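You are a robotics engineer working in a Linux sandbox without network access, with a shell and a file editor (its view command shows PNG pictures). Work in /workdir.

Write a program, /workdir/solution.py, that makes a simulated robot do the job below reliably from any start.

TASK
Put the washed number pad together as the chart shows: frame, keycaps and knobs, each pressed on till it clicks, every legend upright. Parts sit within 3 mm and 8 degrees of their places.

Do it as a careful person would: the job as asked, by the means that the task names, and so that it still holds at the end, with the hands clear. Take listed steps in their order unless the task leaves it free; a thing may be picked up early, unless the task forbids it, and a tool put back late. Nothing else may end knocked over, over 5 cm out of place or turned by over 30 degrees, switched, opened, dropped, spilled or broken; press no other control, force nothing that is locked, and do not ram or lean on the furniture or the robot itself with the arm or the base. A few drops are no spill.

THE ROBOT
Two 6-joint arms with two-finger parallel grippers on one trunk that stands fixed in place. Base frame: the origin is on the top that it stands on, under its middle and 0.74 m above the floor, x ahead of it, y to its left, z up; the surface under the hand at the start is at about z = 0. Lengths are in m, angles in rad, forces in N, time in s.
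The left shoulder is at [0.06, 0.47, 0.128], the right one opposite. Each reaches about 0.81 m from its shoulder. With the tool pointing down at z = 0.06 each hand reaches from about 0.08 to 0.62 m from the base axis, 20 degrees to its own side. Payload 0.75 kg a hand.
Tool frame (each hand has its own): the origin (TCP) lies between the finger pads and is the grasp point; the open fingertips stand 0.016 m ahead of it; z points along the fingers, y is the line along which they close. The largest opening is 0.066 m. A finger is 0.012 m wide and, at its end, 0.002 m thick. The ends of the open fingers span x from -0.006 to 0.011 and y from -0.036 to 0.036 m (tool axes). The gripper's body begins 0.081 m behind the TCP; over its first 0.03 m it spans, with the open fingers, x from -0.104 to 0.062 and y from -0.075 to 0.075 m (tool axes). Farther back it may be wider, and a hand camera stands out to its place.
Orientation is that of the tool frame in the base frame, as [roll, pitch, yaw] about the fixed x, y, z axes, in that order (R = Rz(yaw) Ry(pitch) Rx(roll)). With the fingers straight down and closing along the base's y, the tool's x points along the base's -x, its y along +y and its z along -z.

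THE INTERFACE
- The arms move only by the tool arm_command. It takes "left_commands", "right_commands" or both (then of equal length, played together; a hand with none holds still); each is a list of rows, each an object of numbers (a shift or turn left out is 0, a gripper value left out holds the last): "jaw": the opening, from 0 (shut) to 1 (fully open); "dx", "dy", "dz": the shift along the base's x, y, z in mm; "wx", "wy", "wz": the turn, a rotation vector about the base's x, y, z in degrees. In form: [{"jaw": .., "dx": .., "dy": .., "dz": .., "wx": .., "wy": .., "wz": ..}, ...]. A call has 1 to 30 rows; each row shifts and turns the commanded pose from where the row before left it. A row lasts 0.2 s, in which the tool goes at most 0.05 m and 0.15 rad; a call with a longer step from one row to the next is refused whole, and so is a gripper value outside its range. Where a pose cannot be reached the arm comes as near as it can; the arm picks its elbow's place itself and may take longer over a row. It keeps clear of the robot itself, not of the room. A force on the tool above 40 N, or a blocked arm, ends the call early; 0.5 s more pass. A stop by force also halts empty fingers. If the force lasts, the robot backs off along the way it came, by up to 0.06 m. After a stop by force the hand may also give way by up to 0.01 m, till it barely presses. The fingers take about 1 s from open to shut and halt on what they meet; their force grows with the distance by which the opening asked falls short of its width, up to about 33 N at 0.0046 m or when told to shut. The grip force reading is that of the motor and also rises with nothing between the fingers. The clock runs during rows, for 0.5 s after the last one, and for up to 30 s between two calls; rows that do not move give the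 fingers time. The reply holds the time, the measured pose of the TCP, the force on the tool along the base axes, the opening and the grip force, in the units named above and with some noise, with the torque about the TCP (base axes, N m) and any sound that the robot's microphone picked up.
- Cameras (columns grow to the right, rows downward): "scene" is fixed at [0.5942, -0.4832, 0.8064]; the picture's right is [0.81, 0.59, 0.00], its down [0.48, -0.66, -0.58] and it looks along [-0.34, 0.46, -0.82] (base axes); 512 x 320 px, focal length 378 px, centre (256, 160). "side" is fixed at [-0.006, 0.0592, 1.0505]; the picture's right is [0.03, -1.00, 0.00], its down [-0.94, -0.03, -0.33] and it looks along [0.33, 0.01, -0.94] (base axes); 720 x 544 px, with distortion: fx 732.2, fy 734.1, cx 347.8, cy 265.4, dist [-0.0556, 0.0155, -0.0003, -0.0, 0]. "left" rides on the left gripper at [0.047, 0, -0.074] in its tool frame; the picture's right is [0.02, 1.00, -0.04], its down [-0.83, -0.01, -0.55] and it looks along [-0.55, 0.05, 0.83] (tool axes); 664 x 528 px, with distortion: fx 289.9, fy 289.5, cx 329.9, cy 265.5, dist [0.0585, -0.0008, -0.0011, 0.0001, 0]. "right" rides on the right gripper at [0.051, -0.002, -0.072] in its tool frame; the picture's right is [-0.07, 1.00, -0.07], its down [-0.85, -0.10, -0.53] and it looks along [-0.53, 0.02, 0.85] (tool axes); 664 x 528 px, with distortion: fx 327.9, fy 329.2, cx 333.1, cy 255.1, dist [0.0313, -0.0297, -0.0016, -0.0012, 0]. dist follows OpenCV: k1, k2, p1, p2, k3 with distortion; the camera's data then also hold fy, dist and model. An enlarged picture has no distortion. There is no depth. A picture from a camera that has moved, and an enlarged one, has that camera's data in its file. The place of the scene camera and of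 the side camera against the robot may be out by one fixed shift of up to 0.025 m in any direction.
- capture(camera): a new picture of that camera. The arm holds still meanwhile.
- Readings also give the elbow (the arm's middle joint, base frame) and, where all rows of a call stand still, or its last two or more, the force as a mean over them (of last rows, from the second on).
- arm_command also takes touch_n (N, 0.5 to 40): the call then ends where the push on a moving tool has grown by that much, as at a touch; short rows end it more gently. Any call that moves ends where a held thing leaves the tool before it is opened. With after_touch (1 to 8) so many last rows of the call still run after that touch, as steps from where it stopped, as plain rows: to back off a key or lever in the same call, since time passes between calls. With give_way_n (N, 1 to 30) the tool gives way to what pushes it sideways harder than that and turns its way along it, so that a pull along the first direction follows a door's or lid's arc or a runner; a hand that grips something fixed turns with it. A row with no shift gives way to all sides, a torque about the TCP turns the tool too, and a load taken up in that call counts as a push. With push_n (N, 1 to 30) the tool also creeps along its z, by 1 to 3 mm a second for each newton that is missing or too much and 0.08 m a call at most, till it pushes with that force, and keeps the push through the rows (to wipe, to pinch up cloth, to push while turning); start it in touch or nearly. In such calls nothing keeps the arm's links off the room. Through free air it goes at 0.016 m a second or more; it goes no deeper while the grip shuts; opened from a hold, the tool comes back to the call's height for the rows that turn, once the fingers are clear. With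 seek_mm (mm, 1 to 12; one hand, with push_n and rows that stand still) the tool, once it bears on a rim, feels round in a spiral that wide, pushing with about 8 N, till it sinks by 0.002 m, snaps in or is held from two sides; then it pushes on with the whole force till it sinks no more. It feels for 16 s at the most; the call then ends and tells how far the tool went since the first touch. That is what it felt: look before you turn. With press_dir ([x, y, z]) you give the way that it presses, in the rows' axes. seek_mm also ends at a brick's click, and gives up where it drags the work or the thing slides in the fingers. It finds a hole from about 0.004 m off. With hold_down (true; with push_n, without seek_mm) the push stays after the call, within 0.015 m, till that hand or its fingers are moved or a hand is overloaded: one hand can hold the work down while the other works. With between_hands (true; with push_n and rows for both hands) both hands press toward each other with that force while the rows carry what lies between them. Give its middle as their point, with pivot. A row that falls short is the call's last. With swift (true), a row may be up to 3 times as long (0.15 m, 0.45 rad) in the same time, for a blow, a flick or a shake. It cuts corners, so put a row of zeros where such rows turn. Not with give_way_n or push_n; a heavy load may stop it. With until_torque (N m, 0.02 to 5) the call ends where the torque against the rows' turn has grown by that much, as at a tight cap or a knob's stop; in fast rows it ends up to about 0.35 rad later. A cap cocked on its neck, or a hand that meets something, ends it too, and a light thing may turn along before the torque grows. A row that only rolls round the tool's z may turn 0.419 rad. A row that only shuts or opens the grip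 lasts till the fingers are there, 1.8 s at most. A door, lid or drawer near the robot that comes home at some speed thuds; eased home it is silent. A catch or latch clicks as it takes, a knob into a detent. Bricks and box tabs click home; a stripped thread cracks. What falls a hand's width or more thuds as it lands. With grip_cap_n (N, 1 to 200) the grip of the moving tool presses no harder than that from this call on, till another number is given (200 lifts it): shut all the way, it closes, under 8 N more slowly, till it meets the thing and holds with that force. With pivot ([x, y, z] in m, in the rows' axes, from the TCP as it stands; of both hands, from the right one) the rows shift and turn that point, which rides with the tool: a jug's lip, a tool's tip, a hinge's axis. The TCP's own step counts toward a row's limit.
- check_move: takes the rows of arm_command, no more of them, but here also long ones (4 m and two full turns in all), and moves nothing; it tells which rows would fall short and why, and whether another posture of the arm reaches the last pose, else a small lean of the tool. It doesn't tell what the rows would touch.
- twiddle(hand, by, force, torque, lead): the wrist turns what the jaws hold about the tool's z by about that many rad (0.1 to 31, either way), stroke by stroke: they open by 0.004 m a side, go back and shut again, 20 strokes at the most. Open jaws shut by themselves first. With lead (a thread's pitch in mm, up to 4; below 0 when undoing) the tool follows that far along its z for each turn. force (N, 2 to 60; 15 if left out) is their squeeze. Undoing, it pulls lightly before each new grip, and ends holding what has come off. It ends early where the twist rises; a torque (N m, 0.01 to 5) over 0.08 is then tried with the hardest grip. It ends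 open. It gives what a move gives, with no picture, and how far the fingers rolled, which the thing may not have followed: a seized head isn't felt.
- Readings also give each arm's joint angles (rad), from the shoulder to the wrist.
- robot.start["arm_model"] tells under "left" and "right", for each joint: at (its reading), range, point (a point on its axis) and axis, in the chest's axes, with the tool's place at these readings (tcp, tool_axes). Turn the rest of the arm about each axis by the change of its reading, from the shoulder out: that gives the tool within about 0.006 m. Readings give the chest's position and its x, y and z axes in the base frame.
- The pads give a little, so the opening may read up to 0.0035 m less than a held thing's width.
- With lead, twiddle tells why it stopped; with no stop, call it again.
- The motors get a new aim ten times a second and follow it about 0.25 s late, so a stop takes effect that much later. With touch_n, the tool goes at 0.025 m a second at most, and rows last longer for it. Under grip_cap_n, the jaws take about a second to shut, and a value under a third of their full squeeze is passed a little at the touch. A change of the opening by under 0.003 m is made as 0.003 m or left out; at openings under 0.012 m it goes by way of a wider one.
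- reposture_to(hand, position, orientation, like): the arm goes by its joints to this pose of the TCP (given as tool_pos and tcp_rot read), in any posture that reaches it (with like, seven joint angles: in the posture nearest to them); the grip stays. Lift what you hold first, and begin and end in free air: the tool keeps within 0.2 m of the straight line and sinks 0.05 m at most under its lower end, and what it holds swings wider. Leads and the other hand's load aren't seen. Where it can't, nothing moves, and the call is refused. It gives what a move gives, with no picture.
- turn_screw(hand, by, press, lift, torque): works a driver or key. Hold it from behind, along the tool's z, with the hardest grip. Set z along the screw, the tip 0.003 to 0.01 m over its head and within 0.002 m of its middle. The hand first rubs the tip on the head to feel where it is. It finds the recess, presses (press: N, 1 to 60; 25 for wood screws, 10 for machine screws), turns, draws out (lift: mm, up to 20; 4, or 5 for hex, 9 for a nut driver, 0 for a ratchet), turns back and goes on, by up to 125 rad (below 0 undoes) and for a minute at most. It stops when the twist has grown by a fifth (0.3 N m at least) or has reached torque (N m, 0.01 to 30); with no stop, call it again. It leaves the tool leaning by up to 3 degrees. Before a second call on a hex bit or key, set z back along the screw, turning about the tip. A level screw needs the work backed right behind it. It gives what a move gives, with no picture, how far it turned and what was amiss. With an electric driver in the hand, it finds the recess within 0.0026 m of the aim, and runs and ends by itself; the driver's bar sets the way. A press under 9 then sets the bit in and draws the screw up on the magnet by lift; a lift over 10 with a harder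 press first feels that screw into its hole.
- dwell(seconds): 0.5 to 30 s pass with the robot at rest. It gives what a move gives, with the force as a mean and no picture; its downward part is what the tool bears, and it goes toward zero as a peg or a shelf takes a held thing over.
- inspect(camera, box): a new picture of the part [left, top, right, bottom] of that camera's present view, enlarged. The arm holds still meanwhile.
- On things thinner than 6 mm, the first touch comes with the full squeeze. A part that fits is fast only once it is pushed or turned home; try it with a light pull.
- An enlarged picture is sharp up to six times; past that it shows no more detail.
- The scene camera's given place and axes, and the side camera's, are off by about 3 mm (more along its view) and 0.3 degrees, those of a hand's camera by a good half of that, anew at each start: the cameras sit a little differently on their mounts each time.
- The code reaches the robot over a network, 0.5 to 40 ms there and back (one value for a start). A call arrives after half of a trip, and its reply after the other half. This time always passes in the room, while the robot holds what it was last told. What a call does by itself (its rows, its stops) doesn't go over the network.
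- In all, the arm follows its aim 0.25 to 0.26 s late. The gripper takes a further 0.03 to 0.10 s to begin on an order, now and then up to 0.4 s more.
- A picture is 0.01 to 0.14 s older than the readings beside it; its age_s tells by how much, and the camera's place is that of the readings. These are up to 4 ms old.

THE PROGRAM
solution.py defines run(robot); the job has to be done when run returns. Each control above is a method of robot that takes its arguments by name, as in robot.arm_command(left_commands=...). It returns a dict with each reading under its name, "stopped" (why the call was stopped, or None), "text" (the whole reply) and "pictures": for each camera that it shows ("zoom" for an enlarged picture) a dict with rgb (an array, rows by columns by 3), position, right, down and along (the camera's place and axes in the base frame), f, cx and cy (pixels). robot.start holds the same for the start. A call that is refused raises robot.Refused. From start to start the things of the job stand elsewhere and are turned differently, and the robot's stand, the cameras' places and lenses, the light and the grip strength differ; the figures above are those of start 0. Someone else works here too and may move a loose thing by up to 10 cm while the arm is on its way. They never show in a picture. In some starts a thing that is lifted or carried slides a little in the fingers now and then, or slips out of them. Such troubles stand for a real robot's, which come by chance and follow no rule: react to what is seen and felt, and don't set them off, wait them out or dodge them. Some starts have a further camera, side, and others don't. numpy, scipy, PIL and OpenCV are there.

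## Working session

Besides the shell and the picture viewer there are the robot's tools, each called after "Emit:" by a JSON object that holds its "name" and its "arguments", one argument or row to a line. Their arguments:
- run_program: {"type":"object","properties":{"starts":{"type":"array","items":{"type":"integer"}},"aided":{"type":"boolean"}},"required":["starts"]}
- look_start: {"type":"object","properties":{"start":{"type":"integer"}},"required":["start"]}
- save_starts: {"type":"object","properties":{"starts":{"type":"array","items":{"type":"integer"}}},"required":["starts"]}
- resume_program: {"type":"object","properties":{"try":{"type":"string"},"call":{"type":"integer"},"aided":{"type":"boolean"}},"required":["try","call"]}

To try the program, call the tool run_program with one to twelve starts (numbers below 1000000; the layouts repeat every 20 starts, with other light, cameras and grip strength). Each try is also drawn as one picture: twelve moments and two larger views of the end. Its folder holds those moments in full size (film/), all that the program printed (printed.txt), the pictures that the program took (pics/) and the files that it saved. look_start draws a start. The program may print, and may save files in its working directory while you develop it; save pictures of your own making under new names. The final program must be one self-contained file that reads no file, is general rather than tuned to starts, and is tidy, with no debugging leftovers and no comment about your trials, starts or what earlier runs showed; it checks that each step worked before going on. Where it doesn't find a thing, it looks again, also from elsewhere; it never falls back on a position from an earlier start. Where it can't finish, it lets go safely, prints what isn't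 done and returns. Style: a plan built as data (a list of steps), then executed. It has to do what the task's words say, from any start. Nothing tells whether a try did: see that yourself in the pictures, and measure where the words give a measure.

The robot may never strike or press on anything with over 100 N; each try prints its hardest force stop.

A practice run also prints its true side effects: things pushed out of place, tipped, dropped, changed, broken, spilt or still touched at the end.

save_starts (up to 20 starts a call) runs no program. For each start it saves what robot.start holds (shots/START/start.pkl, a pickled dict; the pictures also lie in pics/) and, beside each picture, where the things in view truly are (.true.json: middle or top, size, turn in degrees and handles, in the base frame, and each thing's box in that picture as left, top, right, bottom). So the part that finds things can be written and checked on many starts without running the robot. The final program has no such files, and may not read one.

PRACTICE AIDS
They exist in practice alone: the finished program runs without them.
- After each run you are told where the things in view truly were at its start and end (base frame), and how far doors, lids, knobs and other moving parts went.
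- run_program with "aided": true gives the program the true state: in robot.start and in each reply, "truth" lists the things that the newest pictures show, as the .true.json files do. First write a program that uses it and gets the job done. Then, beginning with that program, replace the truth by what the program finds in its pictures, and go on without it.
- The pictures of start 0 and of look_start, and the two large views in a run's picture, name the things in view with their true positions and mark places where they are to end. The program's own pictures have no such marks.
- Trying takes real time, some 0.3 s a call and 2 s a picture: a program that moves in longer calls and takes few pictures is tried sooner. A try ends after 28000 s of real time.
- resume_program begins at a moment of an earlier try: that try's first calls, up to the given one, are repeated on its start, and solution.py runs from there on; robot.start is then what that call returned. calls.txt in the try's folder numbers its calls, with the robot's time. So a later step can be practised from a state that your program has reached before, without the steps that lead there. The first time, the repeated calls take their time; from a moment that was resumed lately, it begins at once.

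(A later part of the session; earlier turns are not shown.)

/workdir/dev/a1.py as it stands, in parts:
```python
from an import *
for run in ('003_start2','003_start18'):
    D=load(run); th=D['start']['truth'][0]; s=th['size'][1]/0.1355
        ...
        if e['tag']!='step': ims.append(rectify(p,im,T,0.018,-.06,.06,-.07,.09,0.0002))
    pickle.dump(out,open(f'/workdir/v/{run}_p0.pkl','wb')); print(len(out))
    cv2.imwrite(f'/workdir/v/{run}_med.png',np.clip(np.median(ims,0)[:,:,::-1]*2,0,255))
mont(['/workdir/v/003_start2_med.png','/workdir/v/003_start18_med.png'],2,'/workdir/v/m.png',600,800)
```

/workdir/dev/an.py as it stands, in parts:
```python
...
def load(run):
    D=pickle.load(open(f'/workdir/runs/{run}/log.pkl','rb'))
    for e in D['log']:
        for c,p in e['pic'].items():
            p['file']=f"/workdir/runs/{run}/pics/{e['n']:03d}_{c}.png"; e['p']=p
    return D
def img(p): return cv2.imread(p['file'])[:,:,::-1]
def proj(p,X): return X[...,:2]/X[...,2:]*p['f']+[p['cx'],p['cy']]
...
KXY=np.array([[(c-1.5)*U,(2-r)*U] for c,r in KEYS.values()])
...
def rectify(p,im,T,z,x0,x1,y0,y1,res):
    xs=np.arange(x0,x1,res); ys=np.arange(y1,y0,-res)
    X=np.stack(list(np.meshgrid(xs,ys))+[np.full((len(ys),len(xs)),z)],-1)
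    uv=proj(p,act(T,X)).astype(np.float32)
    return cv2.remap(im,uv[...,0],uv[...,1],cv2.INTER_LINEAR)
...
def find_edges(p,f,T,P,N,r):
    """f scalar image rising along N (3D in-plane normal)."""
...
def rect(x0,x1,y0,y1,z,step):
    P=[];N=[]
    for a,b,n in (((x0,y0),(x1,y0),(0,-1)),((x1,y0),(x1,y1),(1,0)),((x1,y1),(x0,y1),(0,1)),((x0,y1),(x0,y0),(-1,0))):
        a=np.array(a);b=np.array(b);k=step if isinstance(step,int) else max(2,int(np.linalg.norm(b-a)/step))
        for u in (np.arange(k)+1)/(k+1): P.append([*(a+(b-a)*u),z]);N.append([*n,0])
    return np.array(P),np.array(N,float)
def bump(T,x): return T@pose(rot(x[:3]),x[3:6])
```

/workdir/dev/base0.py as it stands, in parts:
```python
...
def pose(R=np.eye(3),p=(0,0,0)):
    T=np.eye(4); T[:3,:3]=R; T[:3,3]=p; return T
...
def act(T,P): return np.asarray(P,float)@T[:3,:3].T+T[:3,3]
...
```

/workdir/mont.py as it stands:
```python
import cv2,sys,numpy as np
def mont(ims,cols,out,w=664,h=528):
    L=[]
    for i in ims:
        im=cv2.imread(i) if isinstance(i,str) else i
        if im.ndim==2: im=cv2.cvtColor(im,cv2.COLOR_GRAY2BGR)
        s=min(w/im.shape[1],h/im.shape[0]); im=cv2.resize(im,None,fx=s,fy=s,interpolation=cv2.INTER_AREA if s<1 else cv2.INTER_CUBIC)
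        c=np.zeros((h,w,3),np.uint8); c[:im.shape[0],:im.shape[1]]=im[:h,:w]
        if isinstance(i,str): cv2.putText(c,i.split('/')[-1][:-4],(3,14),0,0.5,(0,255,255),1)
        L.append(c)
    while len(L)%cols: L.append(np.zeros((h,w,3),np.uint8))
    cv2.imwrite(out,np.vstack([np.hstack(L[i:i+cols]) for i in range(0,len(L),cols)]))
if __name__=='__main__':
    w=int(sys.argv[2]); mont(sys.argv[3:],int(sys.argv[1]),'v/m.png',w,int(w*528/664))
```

View /workdir/v/m.png

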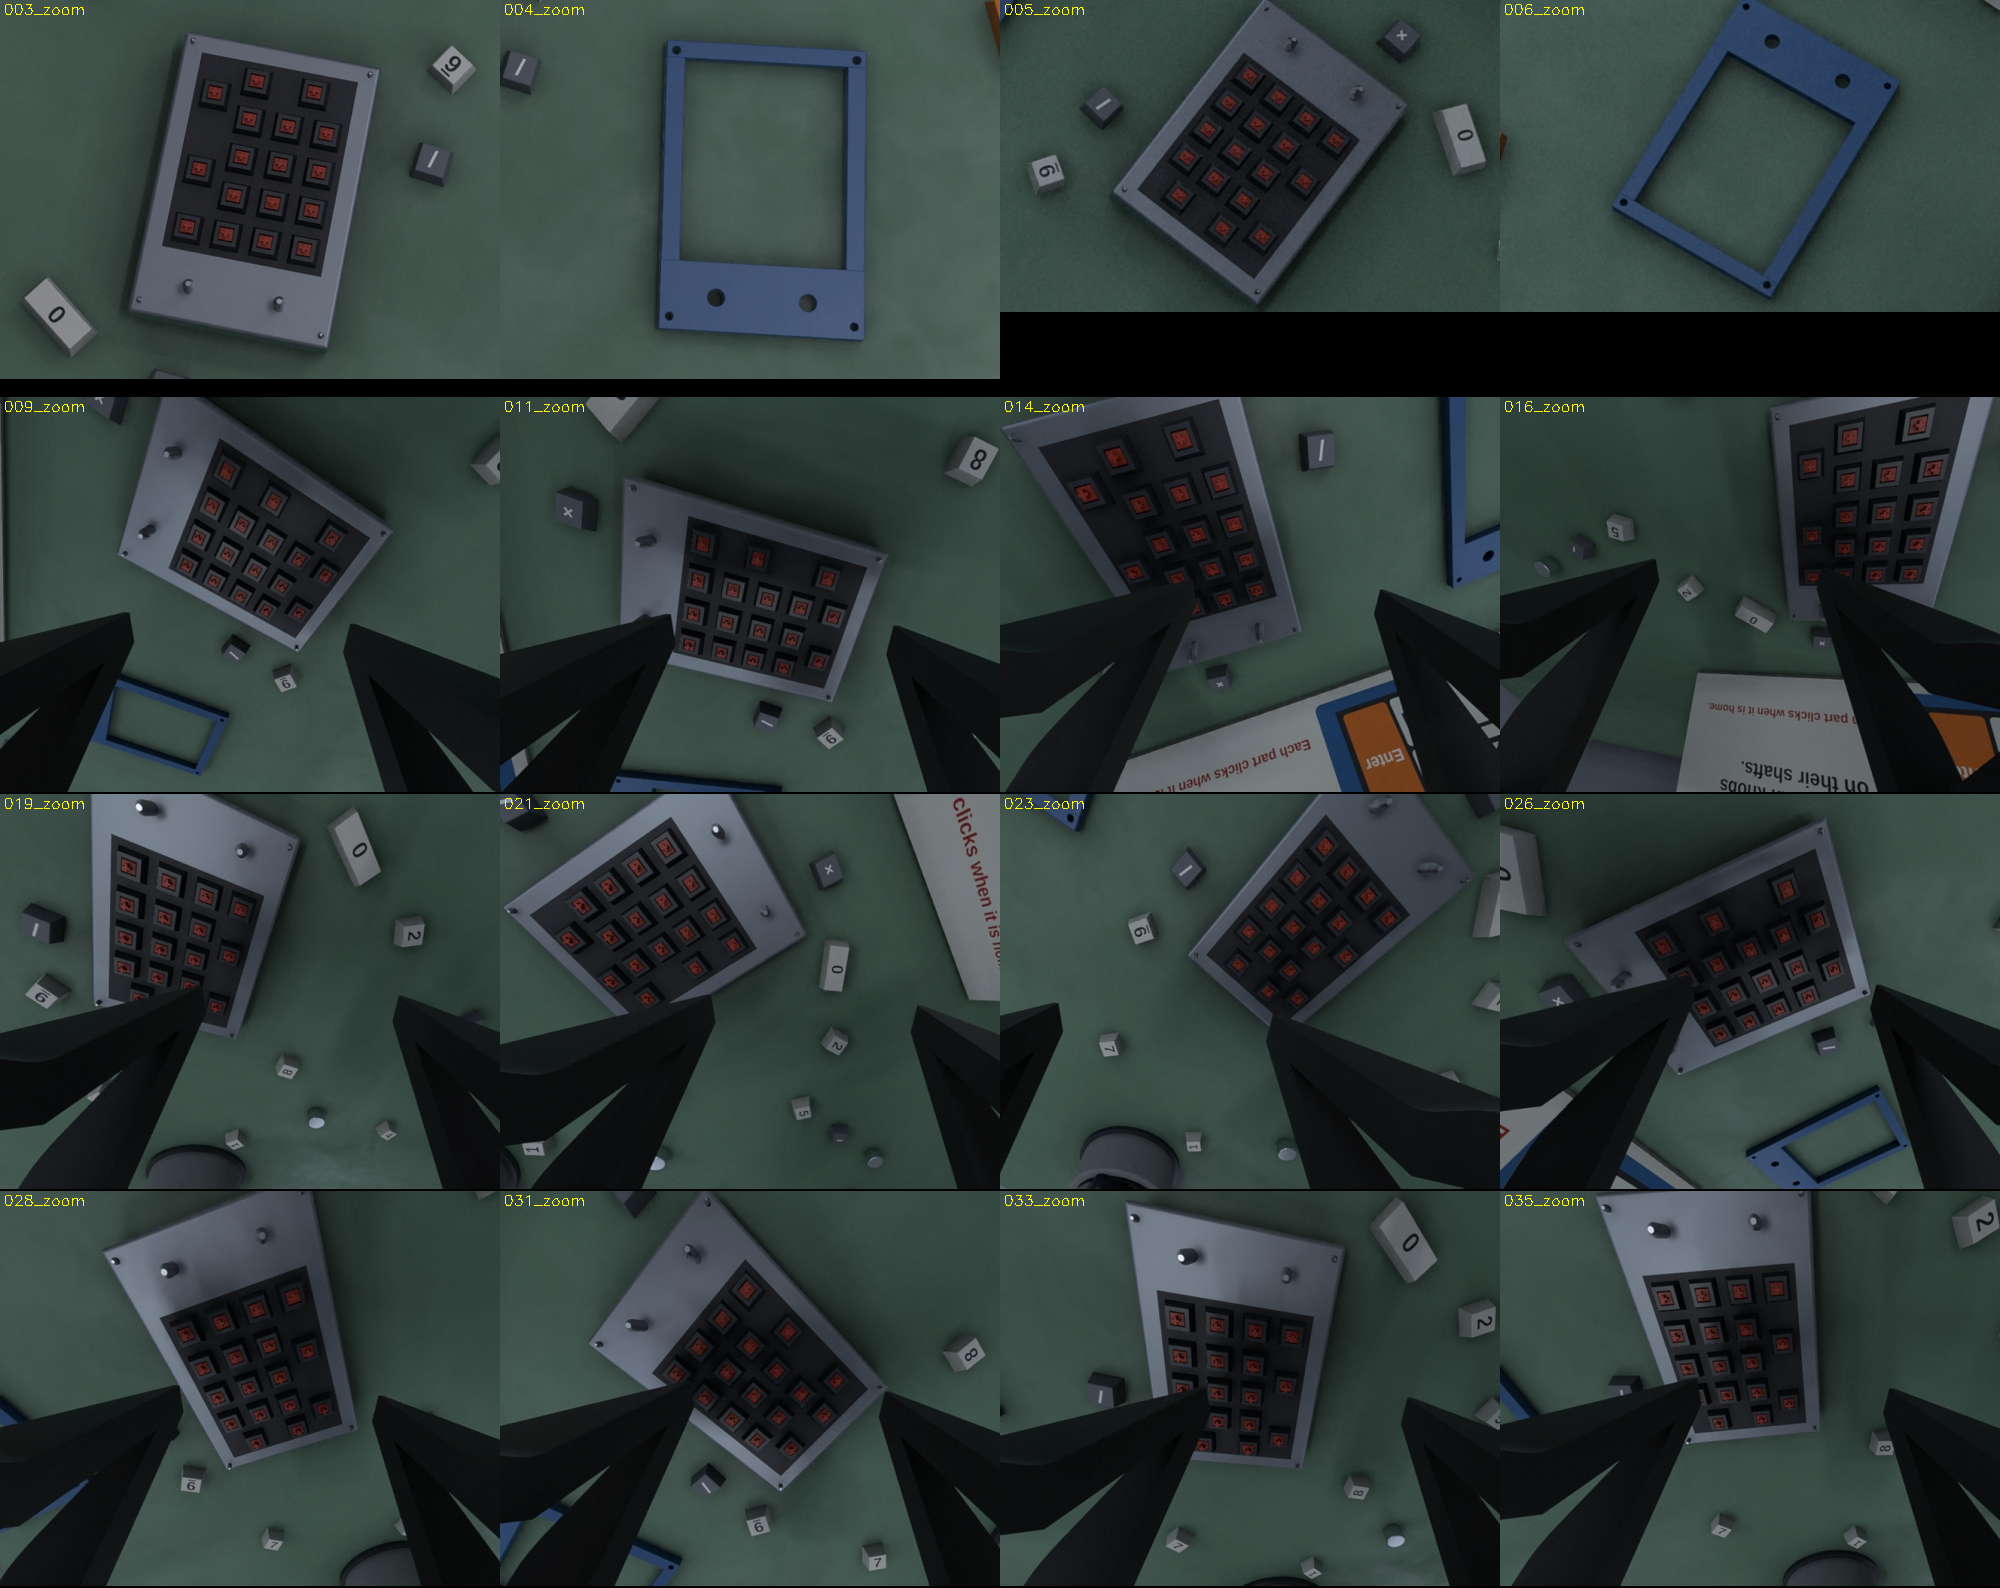

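```bash
cd /workdir; head -14 runs/003_start2/calls.txt; cd dev; python3 -c "
from an import *
D=load('003_start2')
print(len(D['log']))
for e in D['log'][:14]: print(e['n'],e['name'],e['tag'],e['read']['t'],[len(v) for v in e['args'].values()])
"; ls ../runs/003_start2/pics | head -40
```

```text
1 1.4 s arm_command
2 4.3 s arm_command
3 4.3 s inspect
4 4.3 s inspect
5 4.3 s inspect
6 4.4 s inspect
7 8.7 s arm_command
8 8.7 s inspect
9 10.5 s arm_command
10 10.5 s inspect
11 14.6 s arm_command
12 14.6 s inspect
13 16.4 s arm_command
14 16.4 s inspect
316
1 arm_command None 1.4 [4]
2 arm_command None 4.3 [12]
3 inspect fixed 4.3 [4, 4]
4 inspect fixedframe 4.3 [4, 4]
5 inspect fixed 4.3 [5, 4]
6 inspect fixedframe 4.3 [5, 4]
7 arm_command go 8.7 [19]
8 inspect pad 8.7 [5, 4]
9 arm_command go 10.5 [6]
10 inspect pad 10.5 [5, 4]
11 arm_command go 14.6 [18]
12 inspect pad 14.6 [5, 4]
13 arm_command go 16.4 [6]
14 inspect pad 16.4 [5, 4]
000_left.json
000_left.png
000_right.json
000_right.png
000_scene.json
000_scene.png
000_side.json
000_side.png
003_zoom.json
003_zoom.png
004_zoom.json
004_zoom.png
005_zoom.json
005_zoom.png
006_zoom.json
006_zoom.png
009_zoom.json
009_zoom.png
011_zoom.json
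011_zoom.png
014_zoom.json
014_zoom.png
016_zoom.json
016_zoom.png
019_zoom.json
019_zoom.png
021_zoom.json
021_zoom.png
023_zoom.json
023_zoom.png
026_zoom.json
026_zoom.png
028_zoom.json
028_zoom.png
031_zoom.json
031_zoom.png
033_zoom.json
033_zoom.png
035_zoom.json
035_zoom.png
```

```bash
cd /workdir/dev; python3 - <<'EOF'
s=open('an.py').read()
s=s.replace("""    for e in D['log']:
        for c,p in e['pic'].items():
            p['file']=f"/workdir/runs/{run}/pics/{e['n']:03d}_{c}.png"; e['p']=p""","""    fs=sorted([f for f in glob.glob(f'/workdir/runs/{run}/pics/*.png') if '/000_' not in f],key=lambda f:int(f.split('/')[-1].split('_')[0])); it=iter(fs)
    for e in D['log']:
        for c,p in e['pic'].items():
            p['file']=next(it,None); e['p']=p""")
open('an.py','w').write(s)
EOF
time python3 a1.py
```

```text
few 212
few 240
150
152[ WARN:0@9.293] global loadsave.cpp:1063 imwrite_ Unsupported depth image for selected encoder is fallbacked to CV_8U.

real	0m18.496s
user	0m17.588s
sys	0m1.061s
```

View /workdir/v/m.png

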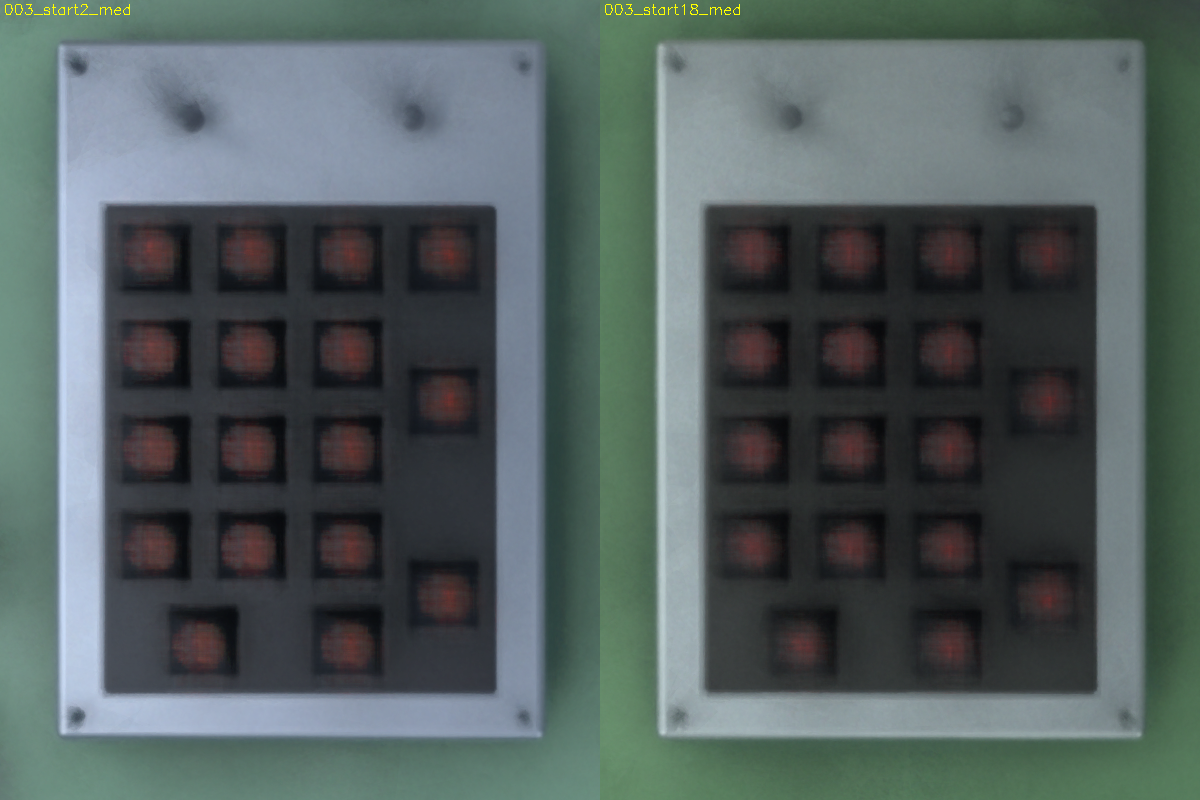

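```bash
cd /workdir/dev; cat > a2.py <<'EOF'
from an import *
P,N=rect(-.0391,.0391,-.048625,.048625,0.018,0.002)
for run in ('003_start2','003_start18'):
    D=load(run); E={e['n']:e for e in D['log']}; out=[]
    for n,T in pickle.load(open(f'/workdir/v/{run}_p0.pkl','rb')):
        p=E[n]['p']; im=img(p); f=cv2.GaussianBlur(im[...,2].astype(np.float32)+im[...,1],(0,0),0.7)
        for r in (6,3,2):
            uv,nn,c=find_edges(p,f,T,P,N,r); ok=c>0.5*np.percentile(c,70)
            res=least_squares(lambda x:np.r_[((proj(p,act(bump(T,x),P))-uv)*nn).sum(1)[ok],x*[5,5,5,100,100,100]],np.zeros(6),loss='cauchy',f_scale=0.3,x_scale=[1,1,1,.1,.1,.1]); T=bump(T,res.x)
        inl=np.zeros(len(P),bool); inl[ok]=abs(res.fun[:-6])<0.5
        sides=[int((inl&(N@d>0.5)).sum()) for d in ([1,0,0],[-1,0,0],[0,1,0],[0,-1,0])]
        out.append((n,T,min(sides),res.fun[:-6][inl[ok]].std()))
    pickle.dump(out,open(f'/workdir/v/{run}_p1.pkl','wb')); print([(o[2],round(o[3],2)) for o in out][:30])
    good=[(E[n]['p'],img(E[n]['p']),T) for n,T,k,_ in out if k>8 and E[n]['tag']!='step']
    L=[]
    for z in np.arange(0.022,0.0335,0.001):
        L.append(np.clip(np.median([rectify(p,im,T@pose(p=[*k,0]),z,-.01,.01,-.01,.01,0.00005) for p,im,T in good for k in KXY[[5,9,12]]],0)[:,:,::-1]*2.5,0,255).astype(np.uint8)); cv2.putText(L[-1],'%.4f'%z,(5,15),0,.5,(0,255,255))
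    mont(L,4,f'/workdir/v/{run}_sw.png',400,400)
    cv2.imwrite(f'/workdir/v/{run}_med.png',np.clip(np.median([rectify(p,im,T,0.018,-.06,.06,-.07,.09,0.0001) for p,im,T in good],0)[:,:,::-1]*2,0,255).astype(np.uint8))
EOF
time python3 a2.py
```

```text
[(39, np.float64(0.03)), (39, np.float64(0.02)), (39, np.float64(0.03)), (33, np.float64(0.04)), (28, np.float64(0.03)), (20, np.float64(0.04)), (12, np.float64(0.04)), (34, np.float64(0.04)), (33, np.float64(0.03)), (27, np.float64(0.03)), (39, np.float64(0.04)), (38, np.float64(0.03)), (28, np.float64(0.03)), (31, np.float64(0.05)), (39, np.float64(0.03)), (37, np.float64(0.05)), (0, np.float64(0.02)), (39, np.float64(0.04)), (39, np.float64(0.04)), (35, np.float64(0.03)), (31, np.float64(0.04)), (32, np.float64(0.04)), (20, np.float64(0.03)), (39, np.float64(0.03)), (39, np.float64(0.03)), (14, np.float64(0.06)), (11, np.float64(0.03)), (39, np.float64(0.03)), (39, np.float64(0.02)), (37, np.float64(0.1))]
[(39, np.float64(0.04)), (39, np.float64(0.06)), (39, np.float64(0.07)), (14, np.float64(0.08)), (24, np.float64(0.08)), (11, np.float64(0.1)), (39, np.float64(0.08)), (26, np.float64(0.12)), (22, np.float64(0.06)), (39, np.float64(0.07)), (16, np.float64(0.08)), (21, np.float64(0.13)), (11, np.float64(0.07)), (39, np.float64(0.08)), (27, np.float64(0.09)), (35, np.float64(0.08)), (30, np.float64(0.08)), (35, np.float64(0.08)), (34, np.float64(0.06)), (39, np.float64(0.07)), (39, np.float64(0.11)), (36, np.float64(0.09)), (39, np.float64(0.06)), (33, np.float64(0.07)), (13, np.float64(0.06)), (12, np.float64(0.07)), (23, np.float64(0.08)), (31, np.float64(0.07)), (39, np.float64(0.13)), (39, np.float64(0.06))]
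real	1m19.242s
user	1m12.459s
sys	0m9.415s
```

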